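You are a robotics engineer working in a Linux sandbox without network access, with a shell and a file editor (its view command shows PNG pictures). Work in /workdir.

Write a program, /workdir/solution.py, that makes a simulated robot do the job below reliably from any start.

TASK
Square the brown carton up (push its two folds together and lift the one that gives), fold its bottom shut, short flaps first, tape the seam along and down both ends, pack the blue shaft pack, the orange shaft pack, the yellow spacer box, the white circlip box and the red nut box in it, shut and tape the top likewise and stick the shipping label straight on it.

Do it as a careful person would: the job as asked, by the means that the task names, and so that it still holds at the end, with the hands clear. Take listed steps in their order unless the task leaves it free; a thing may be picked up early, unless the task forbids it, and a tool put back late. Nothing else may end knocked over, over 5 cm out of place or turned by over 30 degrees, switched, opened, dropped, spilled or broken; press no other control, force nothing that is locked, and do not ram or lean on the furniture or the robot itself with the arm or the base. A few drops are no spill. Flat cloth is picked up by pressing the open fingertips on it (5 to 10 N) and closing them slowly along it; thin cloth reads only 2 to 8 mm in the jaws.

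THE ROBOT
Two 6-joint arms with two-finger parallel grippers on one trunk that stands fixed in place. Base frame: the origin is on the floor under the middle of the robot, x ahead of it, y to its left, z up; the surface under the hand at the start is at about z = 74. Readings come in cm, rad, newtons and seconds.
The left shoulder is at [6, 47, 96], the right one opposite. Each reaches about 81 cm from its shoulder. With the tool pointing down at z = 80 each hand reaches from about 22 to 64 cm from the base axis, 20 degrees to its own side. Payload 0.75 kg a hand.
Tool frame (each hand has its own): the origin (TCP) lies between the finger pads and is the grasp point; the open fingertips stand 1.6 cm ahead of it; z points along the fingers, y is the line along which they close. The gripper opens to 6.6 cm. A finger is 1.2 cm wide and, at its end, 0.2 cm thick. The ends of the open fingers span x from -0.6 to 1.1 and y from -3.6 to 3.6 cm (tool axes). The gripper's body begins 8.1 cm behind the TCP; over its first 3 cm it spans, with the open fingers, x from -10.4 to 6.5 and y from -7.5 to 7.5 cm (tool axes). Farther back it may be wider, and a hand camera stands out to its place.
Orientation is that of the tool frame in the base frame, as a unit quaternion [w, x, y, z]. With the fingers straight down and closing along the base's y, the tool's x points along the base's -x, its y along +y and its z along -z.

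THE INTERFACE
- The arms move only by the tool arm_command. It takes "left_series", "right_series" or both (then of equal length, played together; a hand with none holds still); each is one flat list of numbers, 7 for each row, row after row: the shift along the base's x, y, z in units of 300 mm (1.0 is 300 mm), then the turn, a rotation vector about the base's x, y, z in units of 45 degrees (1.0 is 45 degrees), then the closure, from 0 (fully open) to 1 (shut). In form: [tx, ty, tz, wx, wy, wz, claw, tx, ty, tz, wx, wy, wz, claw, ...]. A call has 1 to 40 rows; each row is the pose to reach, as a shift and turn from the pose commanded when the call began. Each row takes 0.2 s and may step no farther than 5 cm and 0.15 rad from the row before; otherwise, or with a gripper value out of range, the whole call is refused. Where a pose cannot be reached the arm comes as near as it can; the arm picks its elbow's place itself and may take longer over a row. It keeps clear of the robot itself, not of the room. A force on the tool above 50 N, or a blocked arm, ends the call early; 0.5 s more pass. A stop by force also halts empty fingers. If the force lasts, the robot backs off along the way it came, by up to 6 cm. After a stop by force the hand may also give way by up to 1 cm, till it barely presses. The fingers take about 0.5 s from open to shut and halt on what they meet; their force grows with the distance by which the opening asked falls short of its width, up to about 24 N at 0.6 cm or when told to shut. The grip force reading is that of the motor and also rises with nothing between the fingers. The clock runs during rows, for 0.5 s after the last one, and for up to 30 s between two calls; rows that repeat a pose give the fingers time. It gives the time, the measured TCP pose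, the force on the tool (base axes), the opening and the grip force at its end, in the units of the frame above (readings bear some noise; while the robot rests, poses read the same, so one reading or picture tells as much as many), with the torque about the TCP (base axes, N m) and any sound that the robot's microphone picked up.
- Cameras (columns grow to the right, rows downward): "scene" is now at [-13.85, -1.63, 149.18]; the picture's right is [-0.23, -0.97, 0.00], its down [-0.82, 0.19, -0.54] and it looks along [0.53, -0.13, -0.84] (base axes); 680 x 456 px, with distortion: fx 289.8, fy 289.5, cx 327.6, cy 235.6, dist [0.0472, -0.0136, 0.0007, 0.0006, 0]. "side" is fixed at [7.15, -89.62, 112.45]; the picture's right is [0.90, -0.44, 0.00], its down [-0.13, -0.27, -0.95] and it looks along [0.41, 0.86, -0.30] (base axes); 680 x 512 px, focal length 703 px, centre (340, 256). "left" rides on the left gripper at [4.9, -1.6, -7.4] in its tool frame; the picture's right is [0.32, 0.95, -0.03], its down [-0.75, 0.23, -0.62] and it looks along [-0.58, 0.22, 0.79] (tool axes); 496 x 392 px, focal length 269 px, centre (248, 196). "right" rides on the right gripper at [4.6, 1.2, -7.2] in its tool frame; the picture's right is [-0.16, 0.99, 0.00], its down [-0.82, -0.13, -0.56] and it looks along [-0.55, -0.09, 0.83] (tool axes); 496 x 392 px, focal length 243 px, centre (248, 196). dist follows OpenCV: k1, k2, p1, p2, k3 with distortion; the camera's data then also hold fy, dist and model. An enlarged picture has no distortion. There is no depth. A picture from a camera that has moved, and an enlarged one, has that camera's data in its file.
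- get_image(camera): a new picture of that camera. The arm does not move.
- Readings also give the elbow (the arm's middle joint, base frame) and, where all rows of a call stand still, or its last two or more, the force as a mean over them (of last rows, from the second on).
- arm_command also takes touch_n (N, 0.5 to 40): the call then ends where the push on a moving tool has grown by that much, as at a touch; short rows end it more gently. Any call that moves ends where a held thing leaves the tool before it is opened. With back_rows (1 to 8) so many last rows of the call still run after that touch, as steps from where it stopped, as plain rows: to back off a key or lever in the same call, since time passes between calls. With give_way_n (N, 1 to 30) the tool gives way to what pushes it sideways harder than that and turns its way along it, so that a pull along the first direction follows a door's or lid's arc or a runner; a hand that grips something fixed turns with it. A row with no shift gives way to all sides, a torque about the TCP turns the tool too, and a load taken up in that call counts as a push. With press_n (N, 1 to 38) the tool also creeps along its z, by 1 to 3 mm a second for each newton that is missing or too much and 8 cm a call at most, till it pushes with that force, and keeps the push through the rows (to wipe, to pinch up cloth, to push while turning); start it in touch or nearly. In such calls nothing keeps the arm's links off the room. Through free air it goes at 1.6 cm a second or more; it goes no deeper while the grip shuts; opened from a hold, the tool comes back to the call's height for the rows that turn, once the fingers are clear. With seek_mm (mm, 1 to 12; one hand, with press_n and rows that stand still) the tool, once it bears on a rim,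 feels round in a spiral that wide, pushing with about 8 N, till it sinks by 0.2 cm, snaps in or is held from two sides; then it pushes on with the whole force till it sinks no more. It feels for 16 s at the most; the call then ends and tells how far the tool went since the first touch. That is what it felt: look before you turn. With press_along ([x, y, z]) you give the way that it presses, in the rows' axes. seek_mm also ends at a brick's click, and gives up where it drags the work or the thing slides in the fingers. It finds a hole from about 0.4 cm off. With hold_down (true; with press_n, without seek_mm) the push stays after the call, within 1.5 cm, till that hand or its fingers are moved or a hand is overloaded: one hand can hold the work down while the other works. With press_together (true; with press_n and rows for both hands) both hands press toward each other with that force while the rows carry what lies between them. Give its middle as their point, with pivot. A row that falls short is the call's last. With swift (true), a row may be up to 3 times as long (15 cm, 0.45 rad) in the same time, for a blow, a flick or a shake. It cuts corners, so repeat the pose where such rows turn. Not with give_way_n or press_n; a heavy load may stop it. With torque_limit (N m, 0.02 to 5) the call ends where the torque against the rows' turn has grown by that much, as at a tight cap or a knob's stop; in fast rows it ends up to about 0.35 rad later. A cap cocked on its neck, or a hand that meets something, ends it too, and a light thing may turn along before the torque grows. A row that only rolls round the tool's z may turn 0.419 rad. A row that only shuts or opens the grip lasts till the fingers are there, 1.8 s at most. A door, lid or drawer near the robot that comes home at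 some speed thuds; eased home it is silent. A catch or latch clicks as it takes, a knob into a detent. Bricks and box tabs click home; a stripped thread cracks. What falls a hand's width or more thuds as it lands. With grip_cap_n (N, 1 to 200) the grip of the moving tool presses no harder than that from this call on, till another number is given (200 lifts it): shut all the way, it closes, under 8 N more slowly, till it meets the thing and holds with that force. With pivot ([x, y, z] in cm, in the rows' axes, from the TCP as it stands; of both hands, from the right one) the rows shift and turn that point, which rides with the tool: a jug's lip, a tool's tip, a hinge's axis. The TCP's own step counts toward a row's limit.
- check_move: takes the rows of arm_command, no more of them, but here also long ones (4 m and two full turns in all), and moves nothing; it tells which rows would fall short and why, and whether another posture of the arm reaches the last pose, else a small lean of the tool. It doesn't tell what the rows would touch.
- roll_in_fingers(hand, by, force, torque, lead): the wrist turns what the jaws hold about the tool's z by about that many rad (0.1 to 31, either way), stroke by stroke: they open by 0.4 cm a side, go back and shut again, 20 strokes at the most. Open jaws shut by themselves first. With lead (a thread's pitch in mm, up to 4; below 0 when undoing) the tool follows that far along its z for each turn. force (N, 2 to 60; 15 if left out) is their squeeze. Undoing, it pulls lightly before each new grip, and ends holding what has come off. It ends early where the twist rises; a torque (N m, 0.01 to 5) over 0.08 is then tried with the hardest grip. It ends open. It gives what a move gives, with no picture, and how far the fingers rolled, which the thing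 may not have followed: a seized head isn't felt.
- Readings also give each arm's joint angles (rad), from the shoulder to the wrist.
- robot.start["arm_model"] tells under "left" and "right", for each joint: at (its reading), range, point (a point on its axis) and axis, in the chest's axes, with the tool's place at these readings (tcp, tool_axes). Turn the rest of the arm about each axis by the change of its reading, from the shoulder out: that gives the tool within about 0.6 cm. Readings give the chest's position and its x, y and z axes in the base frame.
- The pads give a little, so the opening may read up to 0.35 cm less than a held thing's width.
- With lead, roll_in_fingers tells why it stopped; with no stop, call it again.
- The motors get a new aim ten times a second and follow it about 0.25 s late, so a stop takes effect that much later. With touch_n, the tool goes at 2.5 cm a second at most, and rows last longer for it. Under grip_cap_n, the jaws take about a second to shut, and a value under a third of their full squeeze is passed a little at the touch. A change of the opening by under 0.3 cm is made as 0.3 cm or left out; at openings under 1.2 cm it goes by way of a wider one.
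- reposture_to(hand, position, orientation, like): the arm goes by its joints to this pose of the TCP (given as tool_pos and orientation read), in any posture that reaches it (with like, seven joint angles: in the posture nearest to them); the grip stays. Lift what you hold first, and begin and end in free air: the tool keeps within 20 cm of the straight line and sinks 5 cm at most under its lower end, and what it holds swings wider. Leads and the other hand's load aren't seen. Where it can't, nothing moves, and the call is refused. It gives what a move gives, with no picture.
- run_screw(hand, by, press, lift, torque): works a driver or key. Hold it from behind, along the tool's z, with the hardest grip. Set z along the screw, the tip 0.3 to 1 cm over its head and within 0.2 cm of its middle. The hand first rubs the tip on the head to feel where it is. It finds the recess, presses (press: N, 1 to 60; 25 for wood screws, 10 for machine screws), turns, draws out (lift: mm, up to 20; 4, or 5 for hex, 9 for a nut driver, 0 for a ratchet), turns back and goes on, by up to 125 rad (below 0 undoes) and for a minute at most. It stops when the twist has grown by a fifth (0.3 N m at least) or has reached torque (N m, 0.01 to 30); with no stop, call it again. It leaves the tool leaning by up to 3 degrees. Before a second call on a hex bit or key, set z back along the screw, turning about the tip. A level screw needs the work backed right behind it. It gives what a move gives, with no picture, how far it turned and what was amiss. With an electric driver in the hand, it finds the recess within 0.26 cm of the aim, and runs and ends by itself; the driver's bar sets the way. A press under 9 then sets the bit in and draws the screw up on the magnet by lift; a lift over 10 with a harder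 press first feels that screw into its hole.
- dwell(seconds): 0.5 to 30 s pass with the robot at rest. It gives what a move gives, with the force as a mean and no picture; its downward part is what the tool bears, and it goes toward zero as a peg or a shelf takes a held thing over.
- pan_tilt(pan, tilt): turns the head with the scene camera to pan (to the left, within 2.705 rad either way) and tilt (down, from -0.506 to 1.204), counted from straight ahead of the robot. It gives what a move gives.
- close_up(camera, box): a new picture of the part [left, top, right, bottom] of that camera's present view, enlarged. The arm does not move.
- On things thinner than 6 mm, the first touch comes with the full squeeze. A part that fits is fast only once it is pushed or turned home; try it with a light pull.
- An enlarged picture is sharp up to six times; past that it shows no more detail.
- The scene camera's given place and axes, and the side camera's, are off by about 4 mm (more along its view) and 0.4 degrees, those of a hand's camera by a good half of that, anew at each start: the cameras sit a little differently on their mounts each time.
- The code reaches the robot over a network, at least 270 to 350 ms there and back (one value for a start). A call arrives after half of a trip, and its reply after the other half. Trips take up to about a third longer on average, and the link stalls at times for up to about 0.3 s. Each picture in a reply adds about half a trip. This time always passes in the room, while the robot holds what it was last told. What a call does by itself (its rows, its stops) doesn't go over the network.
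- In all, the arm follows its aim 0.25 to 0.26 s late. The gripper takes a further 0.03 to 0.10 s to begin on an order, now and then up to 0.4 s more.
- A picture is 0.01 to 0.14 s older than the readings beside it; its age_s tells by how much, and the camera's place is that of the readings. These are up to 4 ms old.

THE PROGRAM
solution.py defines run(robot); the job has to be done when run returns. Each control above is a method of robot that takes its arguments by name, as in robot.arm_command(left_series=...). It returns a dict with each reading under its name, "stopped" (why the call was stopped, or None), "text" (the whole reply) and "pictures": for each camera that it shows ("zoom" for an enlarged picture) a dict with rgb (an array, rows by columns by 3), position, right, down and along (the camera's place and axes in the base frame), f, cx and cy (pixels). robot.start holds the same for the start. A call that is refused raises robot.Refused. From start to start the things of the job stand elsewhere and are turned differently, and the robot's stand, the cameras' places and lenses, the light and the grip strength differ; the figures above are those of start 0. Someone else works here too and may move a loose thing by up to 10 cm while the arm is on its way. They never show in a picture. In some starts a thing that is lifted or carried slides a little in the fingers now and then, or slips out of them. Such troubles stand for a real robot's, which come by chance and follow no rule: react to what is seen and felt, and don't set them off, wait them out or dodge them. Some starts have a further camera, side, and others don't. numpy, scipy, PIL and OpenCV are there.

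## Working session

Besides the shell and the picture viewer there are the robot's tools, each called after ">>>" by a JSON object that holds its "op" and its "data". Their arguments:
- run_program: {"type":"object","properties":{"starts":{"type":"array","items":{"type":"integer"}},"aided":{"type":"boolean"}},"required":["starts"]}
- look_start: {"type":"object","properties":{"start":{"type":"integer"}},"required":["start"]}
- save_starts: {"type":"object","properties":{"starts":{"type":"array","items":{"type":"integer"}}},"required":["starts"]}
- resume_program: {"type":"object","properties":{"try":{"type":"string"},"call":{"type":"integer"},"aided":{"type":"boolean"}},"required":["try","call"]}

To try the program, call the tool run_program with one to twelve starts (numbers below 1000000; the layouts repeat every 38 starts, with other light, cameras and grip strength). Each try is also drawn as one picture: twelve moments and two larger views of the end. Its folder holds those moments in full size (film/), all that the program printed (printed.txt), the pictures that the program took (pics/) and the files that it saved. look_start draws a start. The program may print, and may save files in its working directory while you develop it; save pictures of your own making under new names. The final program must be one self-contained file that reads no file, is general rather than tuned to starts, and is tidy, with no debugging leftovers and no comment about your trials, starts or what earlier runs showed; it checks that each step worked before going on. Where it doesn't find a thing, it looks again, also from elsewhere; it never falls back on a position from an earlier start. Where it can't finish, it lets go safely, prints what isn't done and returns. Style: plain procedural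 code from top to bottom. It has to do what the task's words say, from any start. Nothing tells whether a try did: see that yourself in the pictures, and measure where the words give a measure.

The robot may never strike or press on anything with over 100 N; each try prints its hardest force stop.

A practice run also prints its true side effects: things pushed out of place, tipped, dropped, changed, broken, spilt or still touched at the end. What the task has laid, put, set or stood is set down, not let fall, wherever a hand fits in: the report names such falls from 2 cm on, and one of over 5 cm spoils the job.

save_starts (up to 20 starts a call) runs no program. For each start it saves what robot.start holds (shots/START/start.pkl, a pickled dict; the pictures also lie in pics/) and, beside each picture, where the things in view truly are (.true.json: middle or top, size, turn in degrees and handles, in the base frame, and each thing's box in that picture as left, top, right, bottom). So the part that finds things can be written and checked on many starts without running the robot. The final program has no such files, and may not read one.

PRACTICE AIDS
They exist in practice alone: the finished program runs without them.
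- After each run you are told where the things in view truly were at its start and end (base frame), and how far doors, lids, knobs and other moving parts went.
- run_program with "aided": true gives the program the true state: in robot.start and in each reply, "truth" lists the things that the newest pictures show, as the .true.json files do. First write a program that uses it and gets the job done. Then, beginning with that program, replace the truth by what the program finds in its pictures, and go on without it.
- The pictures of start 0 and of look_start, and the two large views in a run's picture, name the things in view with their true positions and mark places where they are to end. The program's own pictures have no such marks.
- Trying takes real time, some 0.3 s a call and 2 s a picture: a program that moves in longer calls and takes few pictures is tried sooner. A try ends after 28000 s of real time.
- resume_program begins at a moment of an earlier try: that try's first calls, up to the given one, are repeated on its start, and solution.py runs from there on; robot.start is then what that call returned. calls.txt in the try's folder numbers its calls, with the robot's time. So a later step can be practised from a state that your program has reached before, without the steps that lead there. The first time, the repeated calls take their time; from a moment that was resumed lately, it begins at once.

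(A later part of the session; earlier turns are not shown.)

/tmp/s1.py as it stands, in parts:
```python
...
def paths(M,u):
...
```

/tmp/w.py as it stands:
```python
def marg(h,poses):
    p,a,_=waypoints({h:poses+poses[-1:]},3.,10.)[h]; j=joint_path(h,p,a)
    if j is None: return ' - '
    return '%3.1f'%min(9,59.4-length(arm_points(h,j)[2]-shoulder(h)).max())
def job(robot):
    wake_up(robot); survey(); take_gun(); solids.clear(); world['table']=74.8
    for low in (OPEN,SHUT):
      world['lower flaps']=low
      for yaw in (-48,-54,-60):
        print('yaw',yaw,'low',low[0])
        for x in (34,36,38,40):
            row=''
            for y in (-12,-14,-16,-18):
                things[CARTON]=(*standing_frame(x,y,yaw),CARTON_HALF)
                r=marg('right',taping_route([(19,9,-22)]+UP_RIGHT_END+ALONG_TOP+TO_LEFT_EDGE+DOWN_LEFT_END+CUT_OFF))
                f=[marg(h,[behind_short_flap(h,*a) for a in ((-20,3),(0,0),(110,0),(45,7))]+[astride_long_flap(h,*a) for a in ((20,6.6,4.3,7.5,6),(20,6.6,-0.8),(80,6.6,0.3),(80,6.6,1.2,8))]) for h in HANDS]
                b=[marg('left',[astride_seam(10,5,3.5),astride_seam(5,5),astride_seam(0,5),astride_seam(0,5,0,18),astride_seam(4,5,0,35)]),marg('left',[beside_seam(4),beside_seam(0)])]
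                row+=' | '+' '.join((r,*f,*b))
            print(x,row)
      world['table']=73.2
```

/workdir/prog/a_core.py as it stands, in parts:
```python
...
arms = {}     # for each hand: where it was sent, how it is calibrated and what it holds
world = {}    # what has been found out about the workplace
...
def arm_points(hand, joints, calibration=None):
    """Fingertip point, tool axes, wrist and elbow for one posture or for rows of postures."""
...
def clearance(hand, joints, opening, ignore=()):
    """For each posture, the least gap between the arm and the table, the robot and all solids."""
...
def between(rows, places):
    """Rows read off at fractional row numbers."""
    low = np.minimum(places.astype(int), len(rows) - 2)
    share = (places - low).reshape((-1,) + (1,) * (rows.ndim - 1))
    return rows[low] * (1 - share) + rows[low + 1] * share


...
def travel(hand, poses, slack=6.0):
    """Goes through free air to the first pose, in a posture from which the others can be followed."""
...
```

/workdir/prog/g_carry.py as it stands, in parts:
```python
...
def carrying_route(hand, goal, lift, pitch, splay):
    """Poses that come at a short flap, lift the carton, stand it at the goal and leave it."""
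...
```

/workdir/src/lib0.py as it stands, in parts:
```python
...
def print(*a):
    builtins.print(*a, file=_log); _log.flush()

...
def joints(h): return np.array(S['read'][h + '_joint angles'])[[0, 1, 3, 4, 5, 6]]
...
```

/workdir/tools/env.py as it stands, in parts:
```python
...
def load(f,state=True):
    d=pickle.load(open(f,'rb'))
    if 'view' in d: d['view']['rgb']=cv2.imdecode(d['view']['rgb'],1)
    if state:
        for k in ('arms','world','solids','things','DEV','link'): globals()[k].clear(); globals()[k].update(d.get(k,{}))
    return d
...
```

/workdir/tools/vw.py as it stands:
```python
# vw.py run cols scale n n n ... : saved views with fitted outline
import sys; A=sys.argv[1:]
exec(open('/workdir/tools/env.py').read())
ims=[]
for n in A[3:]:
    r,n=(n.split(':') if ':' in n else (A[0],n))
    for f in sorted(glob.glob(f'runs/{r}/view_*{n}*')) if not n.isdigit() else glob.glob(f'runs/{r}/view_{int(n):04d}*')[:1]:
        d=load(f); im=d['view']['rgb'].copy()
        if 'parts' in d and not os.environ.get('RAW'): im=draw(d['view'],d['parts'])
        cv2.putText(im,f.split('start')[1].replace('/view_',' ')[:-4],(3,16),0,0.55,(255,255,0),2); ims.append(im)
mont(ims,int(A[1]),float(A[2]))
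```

```bash
cd /workdir; awk '$1>=250 && $1<=268' runs/095_start36/log.txt | grep -vE "spotted|strength|trial|lifted" | cut -c1-170 | head -22;  python3 - <<'E'
exec(open('/workdir/tools/env.py').read())
import json
d=load('runs/095_start36/view_0205_carton.pkl')
for l in open('runs/095_start36/joints.txt'):
    r=json.loads(l)
    if 203<=r[0]<=209 or 254<=r[0]<=262: 
        h=r[1]; q=np.array(r[3]); print(r[0],h,arm_points(h,q)[0],arm_points(h,np.array(r[2][6:12]))[0],np.array(r[4]), q, clearance(h,q[None],5.8))
E
RAW=1 python3 tools/vw.py 095_start36 3 0.7 202 205 210 258 263 264
```

```text
253 carton fit [ 36.98 -16.29 -53.8   90.25  -0.93  -2.04   6.34  -2.14] 0.88 0.66
253  carton (30.60 -21.30 87.30) -54.00 90  {backB:5.5}
253 CKPT shutting and taping its bottom t 579.70 cpu 58.69
254 carton fit [ 36.99 -16.31 -53.79  90.3   -0.42  -1.31   6.68  -2.14] 0.88 0.67
254  carton (30.60 -21.30 87.30) -54.00 90  {backB:5.5}
257 carton fit [ 37.01 -16.34 -53.73  89.96  -0.43  -1.34   6.68   0.44] 0.90 0.80
257  carton (30.60 -21.30 87.30) -54.00 90  {backB:5.5}
259 shorts carton (38.50 -24.20 87.30) 27.00 90  {backB:5.0 backwall:112.1 leftwall:67.9}
263 carton fit [ 39.06 -17.75 -45.63  97.24 -11.56  55.21  -3.88  55.  ] 0.31 0.30
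263  carton (38.50 -24.20 87.30) 27.00 90  {backB:5.0 backwall:111.6 leftwall:68.4}
264 carton fit [ 47.52 -16.5  -48.77  82.6   28.4   55.     0.71  55.  ] 0.36 0.36
264  carton (38.50 -24.20 87.30) 27.00 90  {backB:5.0 backwall:111.6 leftwall:68.4}
265 carton fit [ 50.18 -15.65 -48.07  75.55 -25.26  55.    21.18  55.  ] 0.39 0.39
265  carton (38.50 -24.20 87.30) 27.00 90  {backB:5.0 backwall:111.6 leftwall:68.4}
265 TROUBLE the carton is not as expected (seal:1802 fold_shut:1536 draw_long_flaps_over:1504 come_to_carton:1390 see_standing:1365 fit_carton:1150)
265 CKPT trouble t 611.20 cpu 65.86
203 left [28.96 -4.22 87.6 ] [28.94 -4.12 87.76] [ 0.2 -2.9  2.9] [ 1.47  0.7   1.45 -1.18  1.07  2.06] [2.19]
204 right [ 30.49 -34.5   88.36] [ 30.28 -34.82  87.81] [ 2.8 -0.2  9.3] [ 0.76 -0.4   2.84 -1.7   0.4   2.07] [1.59]
208 left [29.94 -4.16 87.46] [29.96 -4.21 87.73] [  0.9 -11.9  -3.4] [ 1.45  0.68  1.5  -1.22  1.    2.05] [1.46]
209 right [ 29.74 -35.66  88.46] [ 29.57 -35.94  88.03] [-0.1  1.  -0.5] [ 0.62 -0.49  2.82 -1.12  0.26  1.34] [2.5]
255 left [25.66 -0.89 96.35] [25.72 -0.93 96.42] [-0.7 -1.9  3.5] [ 1.29  0.13  1.95 -0.88  0.31  1.16] [9.05]
256 right [ 48.17 -31.66  96.48] [ 48.25 -31.7   96.42] [3.2 0.  2.9] [ 0.04  0.65  1.12  0.72  1.88 -2.15] [5.35]
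258 left [31.87 -9.15 90.75] [31.81 -9.24 90.91] [ 0.4 -1.7  3. ] [ 1.21  0.5   1.58 -0.78  0.26  1.02] [-0.39]
258 right [ 42.19 -23.21  90.88] [ 42.16 -23.38  90.91] [ 4.1 -0.1  3. ] [ 0.22  0.55  1.5   0.78  1.56 -2.22] [-0.28]
260 left [26.39 -2.18 95.88] [26.57 -2.1  95.99] [  3.5 -11.5  -2.1] [ 1.28  0.18  1.9  -0.88  0.3   1.16] [7.62]
260 right [ 47.44 -30.73  95.97] [ 47.46 -30.58  95.99] [-15.5   0.6  -2.1] [ 0.06  0.62  1.18  0.72  1.84 -2.16] [4.83]
261 left [33.27  1.3  97.15] [33.27  1.22 97.25] [-6.6  6.8  1.5] [ 1.09  0.14  2.06 -2.24  0.14  2.06] [7.94]
262 right [ 40.52 -34.13  97.29] [ 40.45 -34.12  97.25] [ 3.  -0.5  3.2] [-0.05  0.47  1.53  0.8   1.9  -1.98] [5.2]
```

View /workdir/v/a.png

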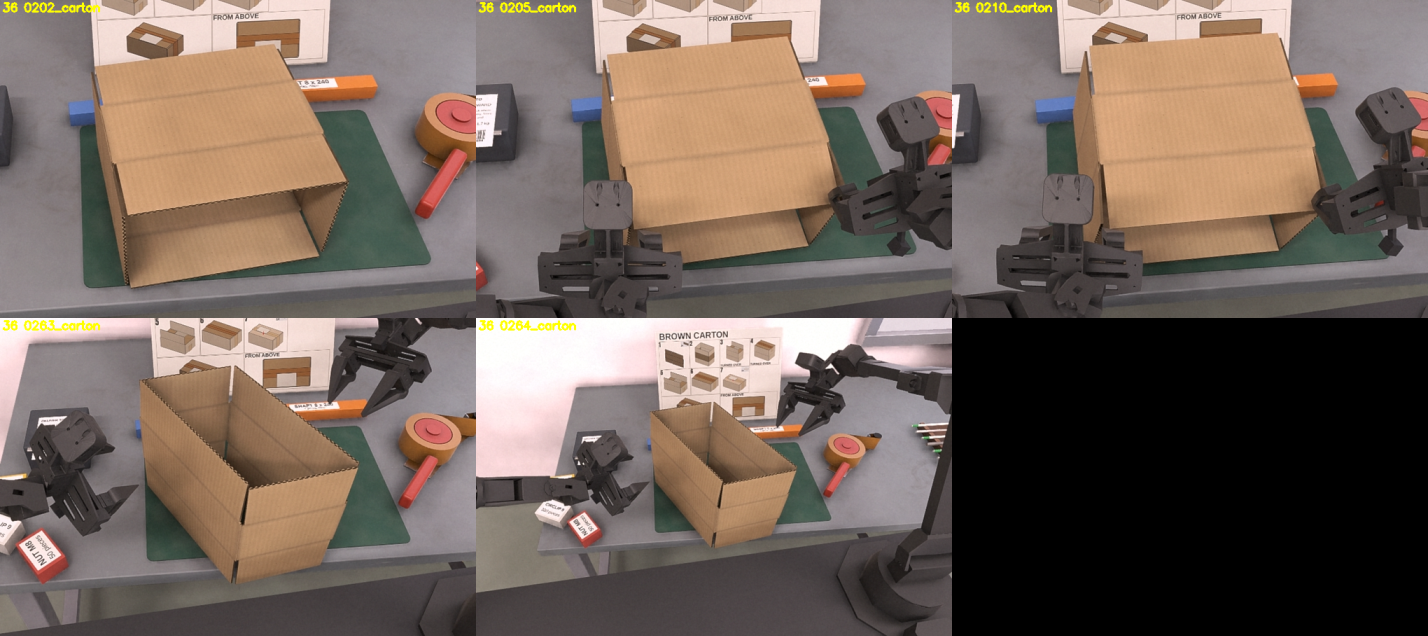

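```bash
cd /workdir; for s in 3 5 7 10 19; do grep -A1 "carton fit" runs/095_start$s/log.txt | grep -v '^--' | paste - - | awk -F'\t' -v s=$s '{n=split($1,a," "); if (a[n-1]<0.8) print s": "$1" |"$2}' | sed -E 's/ +/ /g; s/carton //g' | cut -c1-190; done | head -30; cat prog/e_calibrate.py | sed -n 95,184p
```

```text
3: 261 fit [ 35.31 -22.28 -40.72 88.7 90. 90. 90. 90. ] 0.52 0.39 |261 (28.60 -29.00 88.00) -39.00 85 {backB:30.8 frontB:37.7 leftB:93.0 rightB:85.5}
3: 262 fit [ 37.91 -25.74 -37.67 98.02 90. 90. 90. 90. ] 0.48 0.43 |262 (28.60 -29.00 88.00) -39.00 85 {backB:30.8 frontB:37.7 leftB:93.1 rightB:85.5}
3: 263 fit [ 36.87 -24.53 -37.69 109.11 90. 90. 90. 90. ] 0.56 0.50 |263 (28.60 -29.00 88.00) -39.00 85 {backB:30.8 frontB:37.7 leftB:93.1 rightB:85.5}
5: 207 fit [ 44.07 8.06 -74.76 91.81 -0.29] 0.74 0.58 |207 (47.20 -5.10 73.40) -75.00 0 {}
5: 210 fit [ 44.05 8.08 -74.74 91.73 -0.26] 0.74 0.59 |210 (47.20 -5.10 73.40) -75.00 0 {}
7: 199 fit [ 42.94 -0.63 -80. 91.03 0.01] 0.77 0.62 |199 (44.80 -14.10 75.20) -80.00 0 {}
19: 335 fit [ 36.67 -17.61 -51.26 89.11 90. 90. 90. 90. ] 0.76 0.55 |335 (29.70 -22.90 88.30) -50.00 88 {}
    for tolerance in (0.5, 0.12):
        steps = least_squares(misfit, steps, args=(tolerance,)).x
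    left_over = misses(steps)
    note("calibration", {h: (len(e), np.median(np.abs(e)) * 10, int((np.abs(e) > 0.15).sum())) for h, e in left_over.items()}, steps.round(1))  # dev
    return {hand: (np.abs(left_over.get(hand, [])) < 0.15).sum() for hand in HANDS}


def calibrate():
    """Finds where the fingertips truly are for given joint readings, as the scene camera sees them."""
    overview = look("scene")
    sights, explained = {hand: [] for hand in HANDS}, dict.fromkeys(HANDS, 0)
    for count in (12, 6, 7):
        for hand in (hand for hand in HANDS if explained[hand] < 38):
            postures = showing_postures(hand, overview, count)
            while postures:
                postures.sort(key=lambda joints: -np.abs(joints - arms[hand]["joints"]).max())
                travel_to_posture(hand, postures.pop(), arms[hand]["opening"])
                sights[hand] += fingertip_sights(hand)
            park(hand)
        explained = fit_calibration(overview, sights)
        if min(explained.values()) >= 38:
            return
    raise Trouble("the scene camera does not make out the fingertips")


def feel_table():
    """Finds the table's height by a light touch on the flat carton, beside its left fold."""
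    middle, axes, half = find(CARTON)

    def route(slant, across):
        spot = middle + axes @ [-19.5, across, 0.7]
        return [(spot + up * Z, tool(lean((spot - shoulder("left")) * FLAT, slant), x=-Z), 0) for up in (6, 0, -2)]

    poses = route(*roomiest("left", itertools.product((40, 30, 50, 20), (0, -4, -9)), route, (CARTON, "table")))
    spot, fingers, _ = poses[1]
    travel("left", poses)
    move(left=[(spot + 1.5 * Z, fingers, 0)])
    for depth in (0.6, 1.1, 1.6, 2.1):
        move(step=0.5, hold=1, left=[(spot - depth * Z, fingers, 0)])
        height = pose_now("left")[0][2]
        show("touch", ["left"])  # dev
        if height > spot[2] - depth + 0.55:
            world.update({"table": height - 1.06 + 0.6 * fingers[2, 0], "table felt": True})
            note("table", world["table"], "by size", middle[2] - half[2])  # dev
            move(left=[(spot + 8 * Z, fingers, 0)])
            park("left")
            return
    raise Trouble("the carton is not felt where it is seen")


def find_table():
    """Finds the green mat, and with it the table's edges and two places for the carton that both hands reach."""
    def shape(numbers):
        return [corners_of(np.array([*numbers[:2], world["table"] + MAT]), turn(Z, numbers[2]), [24, 15, 0])]

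    middle, axes, _ = things[CARTON]
    guesses = [np.add([*middle[:2], yaw_of(axes[:, 0])], shift) for shift in itertools.product((-4, 0, 4), range(-6, 7, 3), range(-20, 21, 5))]
    view = look_closely(corners_of(*things[CARTON]), 10)
    hidden = hidden_part(view, as_parts([block for name in things for block in solids[name]]))
    (x, y, yaw), agreement, _ = best_fit(view, "green", hidden, shape, guesses, [3, 3, 10])
    dev_view("mat", view, parts=shape([x, y, yaw])); note("mat", x, y, yaw, agreement, _)  # dev
    if agreement < 0.5:
        raise Trouble("the mat is not to be found")
    note_table(np.array([x, y, world["table"]]), turn(Z, yaw))


def note_table(mat_middle, axes):
    """The table's top goes on for 30 cm to the left of the mat, and for 3 cm in front of it."""
    world["mat"] = (mat_middle, axes, np.array([24.0, 15.0, 99.0]))
    world["table top"] = (mat_middle + 17 * axes[:, 1], axes, np.array([54.0, 35.0, 99.0]))
    front = mat_middle - 18 * axes[:, 1]
    edge = front[0] - (front[1] + 4) * axes[0, 0] / axes[1, 0]
    ahead = max(np.clip(edge - 23, -2, 0), edge - 30)
    world["packing place"] = np.array([35 + ahead, min(0.6 * ahead, max(mat_middle[1] + 19, -4)), -90])
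    world["taping place"] = np.array([max(37.5, edge + 7.7), -17, -52.5])


def survey():
    """Finds all things roughly, calibrates clear of them, and then finds them exactly."""
    solids["back of the table"] = [([102, 0, 90], np.eye(3), [25, 100, 25])]
    names = (CARTON, LABEL, GUN, *PACKS, *sorted(BOXES, key=lambda name: "white" in name))
    views = look_around()
    for name in names:
        if not searched_out(name, views):
            find(name)
    calibrate()
    feel_table()
    for name in names:
        find(name)
    find_table()
```

```bash
cd /workdir; for s in 1 3 5 7 10 15 19; do grep -A3 " closed l" runs/095_start$s/log.txt | grep -v '^--' | sed -E 's/ p \[.*\] w / w /; s/ +/ /g; s/carton //g; s/[a-z]*wall:[0-9.]* ?//g' | paste - - - - | cut -c1-230; done; grep -h " held l" runs/095*/log.txt | sed -E 's/ +/ /g' | cut -c1-100
```

```text
227 closed l w 3.21	227 closed r w 3.06	228 fit [ 36.89 -16.95 -45.34 88.75 60.66 88.11 50.34 90. ] 1.00 0.74	228 (31.00 -22.50 87.00) -45.00 90 {backB:50.6 frontB:60.5 leftB:92.6 rightB:92.9}
288 closed l w 3.15	288 closed r w 2.49	289 fit [ 36.56 -18.24 -49.23 91.55 69.81 83.94 48.1 90. ] 0.97 0.72	289 (30.30 -23.70 87.00) -49.00 90 {backB:47.5 frontB:71.0 leftB:92.7}
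346 closed l w 2.61	346 closed r w 2.34	347 fit [ 35.06 -18.79 -55.18 92.27 67.71 90.91 45.66 90. ] 0.92 0.62	347 (28.40 -23.70 87.00) -55.00 90 {backB:45.7 frontB:42.1 leftB:92.9 }
407 closed l w 2.88	407 closed r w 2.43	408 fit [ 34.06 -17. -57.76 89.55 39.16 91.64 92.14 90. ] 0.94 0.63	408 (27.10 -21.30 86.80) -58.00 89 {backB:47.2 frontB:40.6 leftB:95.4 rightB:86.6}
247 closed l w 2.69	247 closed r w 2.52	248 fit [ 37.18 -17.37 -47.23 89.69 66.13 88.47 65.16 90. ] 0.93 0.71	248 (31.10 -23.10 88.20) -47.00 90 {backB:64.5 frontB:69.0 leftB:93.5 rightB:93.3}
298 closed l w 3.16	298 closed r w 3.26	299 fit [ 37.48 -17.22 -45.14 88.41 59.98 81.61 54.85 90. ] 0.95 0.75	299 (31.60 -22.90 88.20) -45.00 90 {backB:55.8 frontB:58.0 leftB:93.5 rightB:92.9 }
681 closed l w 2.35	681 closed r w 2.52	682 fit [ 37.72 -16.88 -51.47 90.36 70.73 91.13 71.59 90. ] 1.00 0.70	682 (43.90 -11.90 80.50) -52.00 90 {backT:68.4 frontT:70.4 leftT:93.2 rightT:93.2}
246 closed l w 2.43	246 closed r w 2.46	247 fit [ 37.92 -17.08 -51.66 91.61 68.7 90.13 70.02 90. ] 0.99 0.76	247 (31.10 -22.50 86.40) -52.00 90 {backB:70.1 frontB:69.6 leftB:93.0 rightB:92.7}
236 closed l w 2.27	236 closed r w 2.03	237 fit [ 37.44 -16.66 -53.32 89.2 72.19 90.55 70.82 90. ] 0.91 0.70	237 (30.20 -21.80 88.20) -53.00 90 {backB:71.0 frontB:73.2 leftB:93.3 rightB:92.9}
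547 closed l w 2.06	547 closed r w 2.32	548 fit [ 37.63 -16.87 -52.08 89.65 72.49 91.26 73.95 90. ] 1.00 0.70	548 (43.60 -12.10 80.30) -52.00 90 {backT:70.7 frontT:73.5 leftT:93.9 rightT:93.3}
325 closed l w 2.59	325 closed r w 2.5	326 fit [ 36.88 -16.19 -52.22 92.44 71.26 90.34 69.79 90. ] 0.94 0.71	326 (30.50 -21.50 87.50) -52.00 90 {backB:69.0 frontB:69.5 leftB:93.7 rightB:92.3}
596 closed l w 2.12	596 closed r w 2.39	597 fit [ 37.53 -16.82 -51.26 89.11 72.53 91.07 73.94 90. ] 1.00 0.69	597 (43.90 -11.80 79.60) -51.00 90 {backT:69.7 frontT:73.4 leftT:93.7 rightT:93.0}
357 closed l w 2.48	357 closed r w 2.06	358 fit [ 38.24 -17.25 -47.74 88.5 64.53 89.61 71.26 90. ] 1.00 0.77	358 (32.10 -22.60 88.30) -48.00 90 {backB:70.2 frontB:70.9 leftB:93.9 rightB:92.4}
461 closed l w 3.19	461 closed r w 3.17	462 fit [ 38.23 -17.47 -44.32 87.39 59.14 82.53 55.28 90. ] 0.95 0.76	462 (32.40 -22.90 88.30) -45.00 90 {backB:55.6 frontB:58.5 leftB:93.2 rightB:93.2 }
304 closed l w 2.36	304 closed r w 2.32	305 fit [ 37.03 -16.79 -52.18 89.84 69.09 90.02 70.3 90. ] 0.99 0.76	305 (30.80 -22.00 88.10) -52.00 90 {backB:70.2 frontB:71.2 leftB:93.1 rightB:93.0}
241 held l p [29.13 -8.45 90.05] dp [-0.32 0.52 -2.36] dR [ 2.3 0.9 -0. ] F [ 0.3 -1.2 4. ] w 4.98
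300 held l p [ 28.78 -10.26 91.49] dp [-0.37 0.06 -0.92] dR [ 0.4 0.4 -0.1] F [ 0.3 1.4 10.2] w 5.04
358 held l p [ 26.77 -11. 92.09] dp [-0.17 0. -0.32] dR [ 0.5 -0.6 -0.8] F [-2.4 8.2 13.1] w 4.98
419 held l p [27.1 -8.08 93.66] dp [0.78 0.12 1.25] dR [-0.4 -2. -0.7] F [ 1.9 2.3 20. ] w 5.1
337 held l p [30.39 -8. 93.49] dp [-0.07 -0.23 0.17] dR [-0.5 -0.6 -0.5] F [ 2.4 -4.1 15. ] w 5.0
609 held l p [30.43 -8.57 85.53] dp [-0.28 -0.28 0. ] dR [-0.3 -0.2 -0.8] F [ 2.1 -5.6 11.9] w 5.02
370 held l p [30.74 -9.11 93.83] dp [-0.23 -0.05 -0.07] dR [ 0.5 -1. -1.3] F [-2. 2.9 14.9] w 4.96
473 held l p [30.25 -9.82 95.1 ] dp [-0.23 -0.29 1.2 ] dR [-1.1 -0.9 -1.1] F [-0.6 1.5 17.8] w 4.96
316 held l p [30.14 -8.42 94.15] dp [-0.1 -0.36 0.48] dR [-0.7 -0.7 -0.9] F [ 0.4 -2.7 16.9] w 4.88
259 held l p [29.21 -9.4 93.2 ] dp [-0.47 -0.15 -0.63] dR [-0. 0.4 -0.3] F [-1.9 -0.8 12.1] w 5.03
310 held l p [29.46 -9.64 93.95] dp [-0.31 -0.41 0.11] dR [-0.4 -0.5 -1.1] F [ 0.2 -3.3 14.8] w 4.9
396 held l p [29.21 -9.55 93.81] dp [-0.3 -0.17 -0.03] dR [ 0.1 -0.5 -1.1] F [-2.4 2.3 15.1] w 5.0
693 held l p [30.38 -8.69 86.09] dp [-0.41 -0.42 0.06] dR [-0.4 -0.1 -1. ] F [ 0.9 -6.7 13.2] w 4.96
258 held l p [30.77 -8.98 92.25] dp [-0.44 -0.43 0.44] dR [-0.5 -0.7 -1.3] F [-1.6 -1.6 14.1] w 4.86
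343 held l p [30.37 -9.42 91.93] dp [-0.4 -0.28 0.13] dR [-0.3 -0.2 -0.7] F [-4. 2.4 17.7] w 4.97
439 held l p [30.56 -9.45 91.95] dp [-0.49 -0.2 0.15] dR [-0. -0.3 -1.1] F [-6.2 6.7 17.8] w 5.02
523 held l p [30.57 -9.7 91.97] dp [-0.66 -0.23 0.16] dR [-0.1 -0.2 -0.7] F [-5.5 9.3 15.7] w 5.02
619 held l p [30.97 -9.87 91.93] dp [-0.47 -0.24 0.13] dR [ 0. -0.3 -0.9] F [-4.7 4.5 18.1] w 5.05
716 held l p [30.79 -8.33 91.94] dp [-0.09 -0.07 0.13] dR [-0.1 -0.3 -0.4] F [-2.7 -1. 18.4] w 5.02
813 held l p [30.9 -8.73 91.98] dp [-0.41 -0.27 0.17] dR [-0.3 -0.1 -0.6] F [-4.4 5.6 15. ] w 5.02
898 held l p [31.03 -8.97 91.87] dp [-0.4 -0.19 0.06] dR [ 0.1 -0.5 -0.8] F [-3.7 4.7 16.7] w 5.02
249 held l p [30.74 -8.14 93.73] dp [-0.05 -0.22 0.16] dR [-0.3 -0.7 -0.7] F [ 0.3 0.9 16.5] w 4.97
560 held l p [30.53 -8.49 85.89] dp [-0.3 -0.27 0.12] dR [-0.5 -0.2 -0.7] F [ 0.9 -2.2 12.5] w 4.98
```

```bash
cd /workdir; for s in 1 3 5 7 10 15 19; do echo == $s; grep -B2 -A2 " rolled l" runs/095_start$s/log.txt | grep -v '^--' | grep -v "carton fit" | sed -E 's/ p \[[^]]*\] dp / /; s/dR \[[^]]*\]//; s/ w [0-9.]+//; s/ +/ /g; s/carton //g; s/[a-z]*wall:[0-9.]* ?//g; s/(left|right)[BT]:[0-9.]* ?//g; s/rolled//g' | paste - - - - | cut -c1-250 | head -2; done
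```

```text
== 1
222 (30.40 -21.40 87.00) -52.00 90 {}	225  l [-0.01 0.07 -0.17] F [ 0.7 10.4 12.3]	225  r [ 0.18 0.09 -0.06] F [-8. -5. 10.5]	226 (30.50 -21.80 87.00) -49.00 90 {backB:33.5 frontB:39.7 }
283 (31.20 -22.00 87.00) -52.00 90 {backB:25.0 frontB:29.7 }	286  l [-0.23 -0.06 -0.46] F [-0.4 10.5 14.7]	286  r [0.05 0.25 0.76] F [-10.3 -4. 4.9]	287 (31.40 -23.10 86.90) -46.00 88 {backB:33.1 frontB:39.5 }
== 3
242 (30.80 -22.30 88.20) -51.00 90 {}	245  l [-0.21 -0.08 -0.16] F [-1.3 14. 14.6]	245  r [ 0.16 0.12 -0.11] F [-9.9 -3.7 11.7]	246 (30.60 -22.30 88.20) -51.00 90 {backB:38.3 frontB:40.9 }
293 (30.80 -21.90 88.20) -53.00 90 {backB:29.8 frontB:37.1 }	296  l [-0.14 0.03 -0.17] F [-1.3 16.6 15.5]	296  r [ 0.23 -0.4 -0.24] F [-9.5 -7. 12.7]	297 (31.40 -22.90 88.20) -46.00 90 {backB:34.0 frontB:38.0 }
== 5
241 (30.90 -22.20 86.40) -52.00 90 {}	244  l [-0.2 -0.05 0. ] F [ 1.5 9.4 11.4]	244  r [ 0.21 0.09 -0.01] F [-10.3 -5.2 13. ]	245 (31.00 -22.30 86.40) -52.00 90 {backB:37.9 frontB:41.2 }
== 7
230 (30.40 -21.80 88.20) -53.00 90 {}	233  l [-0.5 -0.28 -0.05] F [-1.3 12.1 13.5]	233  r [0.16 0.08 0.09] F [-7.8 -4.5 13.5]	234 (30.00 -21.90 88.20) -52.00 90 {backB:39.3 frontB:42.7 }
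541 (43.60 -12.10 80.30) -52.00 90 {backT:-9.9 frontT:-9.6 }	544  l [ 0.24 0.38 -0.14] F [ 2. 10.3 6.1]	544  r [0.33 0.03 0.01] F [-9.8 -3.7 14.1]	545 (43.60 -12.10 80.30) -52.00 90 {backT:41.2 frontT:36.4 }
== 10
320 (30.30 -21.00 87.50) -53.00 90 {}	323  l [-0.17 0.05 -0.37] F [-0.5 12.1 13.1]	323  r [-0.02 0.05 -0.26] F [-10.2 -4.1 9.9]	324 (30.20 -21.00 87.50) -52.00 90 {backB:38.1 frontB:39.6 }
590 (43.90 -12.00 79.60) -52.00 90 {backT:-9.6 frontT:-9.1 }	593  l [-0.16 0.25 -0.42] F [-0.4 12.4 7.3]	593  r [-0.03 -0.2 -0.33] F [-9.6 -5.8 9.8]	594 (43.90 -11.90 79.60) -51.00 90 {backT:37.3 frontT:38.5 }
== 15
351 (31.90 -22.60 88.30) -49.00 90 {}	354  l [-0.31 -0.21 -0.16] F [-0.9 11.5 14.7]	354  r [ 0.13 0.05 -0.1 ] F [-11.7 -4.9 10.6]	355 (31.70 -22.60 88.30) -49.00 90 {backB:40.0 frontB:39.8 }
456 (31.70 -22.20 88.30) -52.00 90 {backB:33.9 frontB:37.2 }	459  l [-0.1 0.01 -0.29] F [-0.6 14.8 14.7]	459  r [ 0.29 -0.42 -0.18] F [-12.6 -7.7 12.1]	460 (32.20 -23.00 88.30) -45.00 90 {backB:34.7 frontB:37.2 }
== 19
299 (30.70 -21.80 88.10) -52.00 90 {}	302  l [-0.33 -0.07 -0.03] F [-1.3 12.8 13.3]	302  r [ 0.17 0.04 -0.1 ] F [-10.9 -4.8 11.5]	303 (30.60 -21.80 88.10) -52.00 90 {backB:38.4 frontB:40.5 }
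```

```bash
cd /workdir; cat tools/ed.py; cat tools/w.py; sed -n 1,200p tools/fakes.py | cut -c1-220; cat prog/m_label.py
```

```text
def sub(p, *pairs):
    import glob
    p=glob.glob('/workdir/prog/'+p+'_*.py')[0] if len(p)==1 else p; s=open(p).read()
    for a,b in zip(pairs[::2],pairs[1::2]):
        assert s.count(a)==1,(p,a,s.count(a)); s=s.replace(a,b)
    open(p,'w').write(s)
def redef(p, name, text):
    import glob,re
    p=glob.glob('/workdir/prog/'+p+'_*.py')[0]; s=open(p).read()
    m=re.search(r'^def '+name+r'\(.*?(?=\n\n\n|\n?\Z)',s,re.S|re.M); assert m,name
    s=s[:m.start()]+text.strip('\n')+s[m.end():] if text else s[:m.start()].rstrip('\n')+s[m.end():]
    open(p,'w').write(s)
def note(*a):
    if a[0]=='roomiest':
        r=[x for x in a[1:] if isinstance(x,float)]
        if min(r)<float(os.environ.get('R',0)): print(DEV.get('stage','')[:12],*map(_f,a[1:]))
    if V and re.search(V,str(a[0])): print(*map(_f,a))
def dev_steps(steps):
    for h in HANDS: arms[h]['strength']=float(os.environ.get('S',126))
    return [s for s in steps if not (os.environ.get('NP') and 'packing the' in s[0])]
def dev_trouble(t): raise t
job=run
def explain(hand,poses,ignore=AT_WORK):
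    points,axes,op=waypoints({hand:poses+poses[-1:]},3.0,10.0)[hand]; o=postures_for(hand,points,axes); m=joint_margin(o)
    for k in range(len(o)): print(hand,points[k],o[k,0],o[k,1,3:],m[k],clearance(hand,o[k,:1],op.max(),ignore))
if os.environ.get('X'):
    _mr=most_room
    def most_room(hand,options,route,ignore=(),enough=1.5):
        options=list(options); r=_mr(hand,options,route,ignore,enough)
        if r[0]<0: print(r); explain(hand,route(*r[1]),ignore); sys.exit()
        return r
def spotted(n,*a):
    note_place(n,things[n]); return True
def dev_gun(*a): pass
def gripped(*a): return True
def heard(s): return 9
def see_in_hand(h): pass
def dev_inside(h): pass
def worst(hand,poses,ignore=AT_WORK):
    p,a,op=waypoints({hand:poses+poses[-1:]},3.0,10.0)[hand]; j=joint_path(hand,p,a)
    if j is None:
        o=postures_for(hand,p,a); m=joint_margin(o).max(1); k=m.argmin(); return 'unreach %d/%d'%(k,len(m)),o[k,0].round(2),round(m[k],2)
    c=clearance(hand,j,op.max(),ignore); k=c.argmin(); P,r=arm_balls(hand,j[k:k+1],op.max()); P=P[0]
    g={n:gap_to(P,b)-r for n,b in solids.items() if n not in ignore}; g['plat']=np.hypot(np.maximum(P[:,0]-18,0),np.maximum(P[:,2]-83.5,0))-1.2-r
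    if 'table' not in ignore: g['table']=P[:,2]-world['table']-r
    n=min(g,key=lambda n:g[n].min()); return '%.1f at %d/%d'%(c[k],k,len(c)),n,int(g[n].argmin()),round(float(g[n].min()),1)
def dev_label(t): pass

def snap(extra=()):
    k=4; im=np.full((290,400,3),255,np.uint8)
    def px(p): return np.int32(np.c_[(55-p[:,1])*k,(86-p[:,0])*k])
    def poly(b,c,t=-1):
        h=cv2.convexHull(px(corners_of(*b))); cv2.fillConvexPoly(im,h,c) if t<0 else cv2.polylines(im,[h],True,c,1)
    col={'blue':(0,80,255),'orange':(255,140,0),'yellow':(220,200,0),'white':(150,150,150),'red':(230,0,0),'brown':(200,160,110)}
    poly(world['table top'],(232,232,240)); poly(world['mat'],(200,230,200))
    for n in things:
        for b in solids.get(n,[]): poly(b,(40,40,40) if n==LABEL else col[n.split()[0]],1 if b[2][2]<0.1 else -1)
    for P in ('packing place','taping place'): poly((*standing_frame(*world[P]),CARTON_HALF),(0,150,0),1)
    for b in extra: poly(b,(255,0,255),1)
    for h in HANDS: cv2.circle(im,px(shoulder(h)[None])[0].tolist(),int(58*k),(170,170,255),1)
    cv2.putText(im,str(Rb.s),(3,285),0,0.6,(0,0,0),2); cv2.rectangle(im,(0,0),(399,289),(0,0,0),1); np.save(f'/tmp/snap_{Rb.s}.npy',im)
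confirmed=spotted
def tape_shows(v,spots): return np.ones(len(spots),bool)
def see_label_in_hand(r): return (0,0)
def label_lies_straight(): return True
# ------------------------------------------------------------------ the label

LABEL_EDGE, LABEL_PINCH, LABEL_ACROSS = 5.7, 1.2, 3.4   # from its middle to its free edge; how much is pinched; its w on the carton


def at_label_edge(roll, slant, back=0.0, up=0.0, opening=0.0):
    """A pose with one finger above the label's free edge and the other below it."""
    return in_frame(things[LABEL], [LABEL_PINCH - LABEL_EDGE - back, 0, up], tool(lean(X, slant), y=roll * Z), opening)


def peeling_route(roll, slant):
    return ([at_label_edge(roll, slant, back, up, 2.6) for back, up in ((5, 4), (3, 0), (0, 0))]
            + [at_label_edge(roll, slant, back, up) for back, up in ((1, 1), (2, 3), (4, 6), (6, 13))])


def laying_label(roll, way, up, dip=45.0, opening=0.0, askew=(0.0, 0.0)):
    """The left hand's pose over the carton. askew is how far the label is swung and shifted in the fingers."""
    fingers = tool(lean(X, 90 - dip), y=roll * Z)
    return on_carton([way, LABEL_ACROSS, CARTON_HALF[2] + up] - askew[1] * fingers[:, 0], fingers @ turn(Y, -askew[0]), opening)


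def see_label_in_hand(roll):
    """How far the drooping label is swung and shifted in the fingers, or None if it does not show there."""
    tip, fingers = pose_now("left")

    def shape(numbers):
        swing, shift, slide, *droops = numbers
        axes = fingers @ turn(Y, swing)
        steps = [axes @ turn(X, roll * droop)[:, 2] * 2 * LABEL_EDGE / 3 for droop in np.cumsum([0, *droops])]
        spine = np.cumsum([tip + axes @ [shift, 0, slide - LABEL_PINCH], *steps], 0)
        return [np.vstack([spine[k:k + 2] + side * HALF_SIZES[LABEL][1] * axes[:, 0] for side in (-1, 1)]) for k in range(3)]

    view = look_closely(tip + 5 * fingers[:, 2], 10)
    numbers, agreement, seen = best_fit(view, "white", hidden_part(view), shape, [[swing, 0, 0, 20, 6] for swing in (0, 8, -8, 16, -16, 25, -25)],
                                        [8, 0.6, 0.5, 8, 4])
    dev_view("label", view, parts=shape(numbers)); note("label in hand", numbers, agreement, seen)  # dev
    return numbers[:2] if agreement > 0.7 and seen > 0.4 else None


def label_lies_straight():
    middle, axes, _ = things[CARTON]

    def shape(numbers):
        return [corners_of(middle + axes @ [*numbers[:2], CARTON_HALF[2]], axes @ turn(Z, numbers[2]), HALF_SIZES[LABEL])]

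    view = look_closely(corners_of(*things[CARTON]), 0)
    numbers, agreement, _ = best_fit(view, "white", hidden_part(view), shape, list(itertools.product((-2, 0, 2), (1, 3, 5), (-15, 0, 15))), [2, 2, 10], 0.25)
    dev_view("label", view, parts=shape(numbers)); note("label lies", numbers, agreement)  # dev
    return agreement > 0.7 and abs(numbers[2]) < 10


def press_label(way):
    """Presses on the label with both right fingertips, and keeps pressing."""
    route = [on_carton([way + up / 3, LABEL_ACROSS, CARTON_HALF[2] + 0.3 + up], tool(lean(-X, 25), x=X), 4.0) for up in (3, 0)]
    if length(pose_sent("right")[0] - route[0][0]) > 8:
        travel("right", route)
    move(step=0.8, right=route)
    exert(right=-9 * Z)


def stop_pressing():
    exert(right=0 * Z)
    move(right=[shifted("right", 3 * Z)])


def peel_label():
    """Peels the label off its feeder and brings it over the carton. Gives the hand's roll, and how askew the label is in it."""
    find(LABEL)
    rolls = sorted((1, -1), key=lambda roll: -room_along("left", [laying_label(roll, -3, up) for up in (12, 2)], AT_WORK))
    roll, slant = roomiest("left", itertools.product(rolls, (65, 60, 55, 50)), peeling_route, (LABEL,))
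    travel("left", peeling_route(roll, slant))
    check_unmoved("left", LABEL)
    routes = {"left": peeling_route(roll, slant)}
    along(routes, 1, 3, step=0.8, hold=1)
    set_jaws(0, ["left"])
    along(routes, 3, None, step=0.7)
    arms["left"]["load"] = np.array([[0, -1.5 * roll, 6, 5.5]])
    del solids[LABEL][0]
    travel("left", [laying_label(roll, -4, 11, 15), laying_label(roll, -3, 12), laying_label(roll, -3.6, 2)])
    dev_label("shown")  # dev
    askew = see_label_in_hand(roll)
    if askew is None and confirmed(LABEL, look_closely(corners_of(*things[LABEL]), 5)):
        raise Trouble("the label is still on its feeder")
    return roll, (0, 0) if askew is None else askew


def stick_label():
    """Lays the label beside the seam, its free end first, and presses it on."""
    see_shut()
    roll, askew = peel_label()
    see_shut()
    move(left=[laying_label(roll, -3, 12, askew=askew)])
    move(step=0.7, left=[laying_label(roll, way, up, askew=askew) for way, up in ((-3, 7), (-3.6, 4), (-3.6, 2))])
    dev_label("laid")  # dev
    press_label(4.3)
    set_jaws(1.6, ["left"])
    move(step=0.6, left=[laying_label(roll, way, up, opening=1.6, askew=askew) for way, up in ((-6.5, 3.5), (-11, 8))])
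    let_go_of_load("left")
    park("left")
    for way in (0.3, -3.7):
        stop_pressing()
        press_label(way)
    stop_pressing()
    park("right")
    dev_label("stuck")  # dev
    see_shut()
    if not label_lies_straight():
        print("Not done: the label does not lie straight on the carton.")
```

```bash
cd /workdir; python3 - <<'E'
exec(open('/workdir/tools/env.py').read())
d=load('runs/095_start36/state_202.pkl')
goal=world['packing place']
def follow(paths,*a,**k):
    for h,(j,o) in paths.items():
        jj=between(j,np.linspace(0,len(j)-1,3*len(j)-2)); c=clearance(h,jj,6.6); t=arm_points(h,jj)[0]
        print(h,len(j)); 
        if h=='right':
            for k in range(len(jj)-27,len(jj),2): print(t[k],c[k].round(2),jj[k])
        arms[h]['joints']=j[-1]
def restate_command(h): pass
def joints_now(h): return arms[h]['joints']
for h,g in (('left',(31,10)),('right',(43,10))): travel(h,carrying_route(h,goal,1.5,*g))
E
```

```text
left 32
right 29
[ 36.17 -33.73  98.39] 7.53 [ 0.71 -0.51  2.64 -1.54  0.49  1.9 ]
[ 35.52 -33.71  96.79] 5.88 [ 0.71 -0.49  2.67 -1.56  0.47  1.93]
[ 35.17 -33.72  96.  ] 5.07 [ 0.72 -0.48  2.69 -1.58  0.47  1.94]
[ 34.81 -33.74  95.21] 4.27 [ 0.72 -0.48  2.7  -1.59  0.46  1.96]
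[ 34.42 -33.78  94.43] 3.47 [ 0.72 -0.47  2.72 -1.61  0.45  1.97]
[ 34.02 -33.84  93.66] 2.67 [ 0.73 -0.46  2.73 -1.62  0.45  1.98]
[ 33.61 -33.91  92.9 ] 1.89 [ 0.73 -0.45  2.75 -1.63  0.44  2.  ]
[ 33.18 -33.99  92.14] 1.12 [ 0.73 -0.44  2.76 -1.65  0.44  2.01]
[ 32.73 -34.09  91.4 ] 0.35 [ 0.74 -0.43  2.78 -1.66  0.43  2.02]
[ 32.27 -34.2   90.66] -0.4 [ 0.74 -0.43  2.79 -1.68  0.42  2.04]
[ 31.79 -34.33  89.93] -0.02 [ 0.74 -0.42  2.81 -1.69  0.42  2.05]
[ 31.3  -34.48  89.21] 0.88 [ 0.75 -0.41  2.82 -1.7   0.41  2.07]
[ 30.8  -34.64  88.51] 1.69 [ 0.75 -0.4   2.84 -1.72  0.41  2.08]
[ 30.28 -34.82  87.81] 1.2 [ 0.75 -0.39  2.85 -1.73  0.4   2.09]
```

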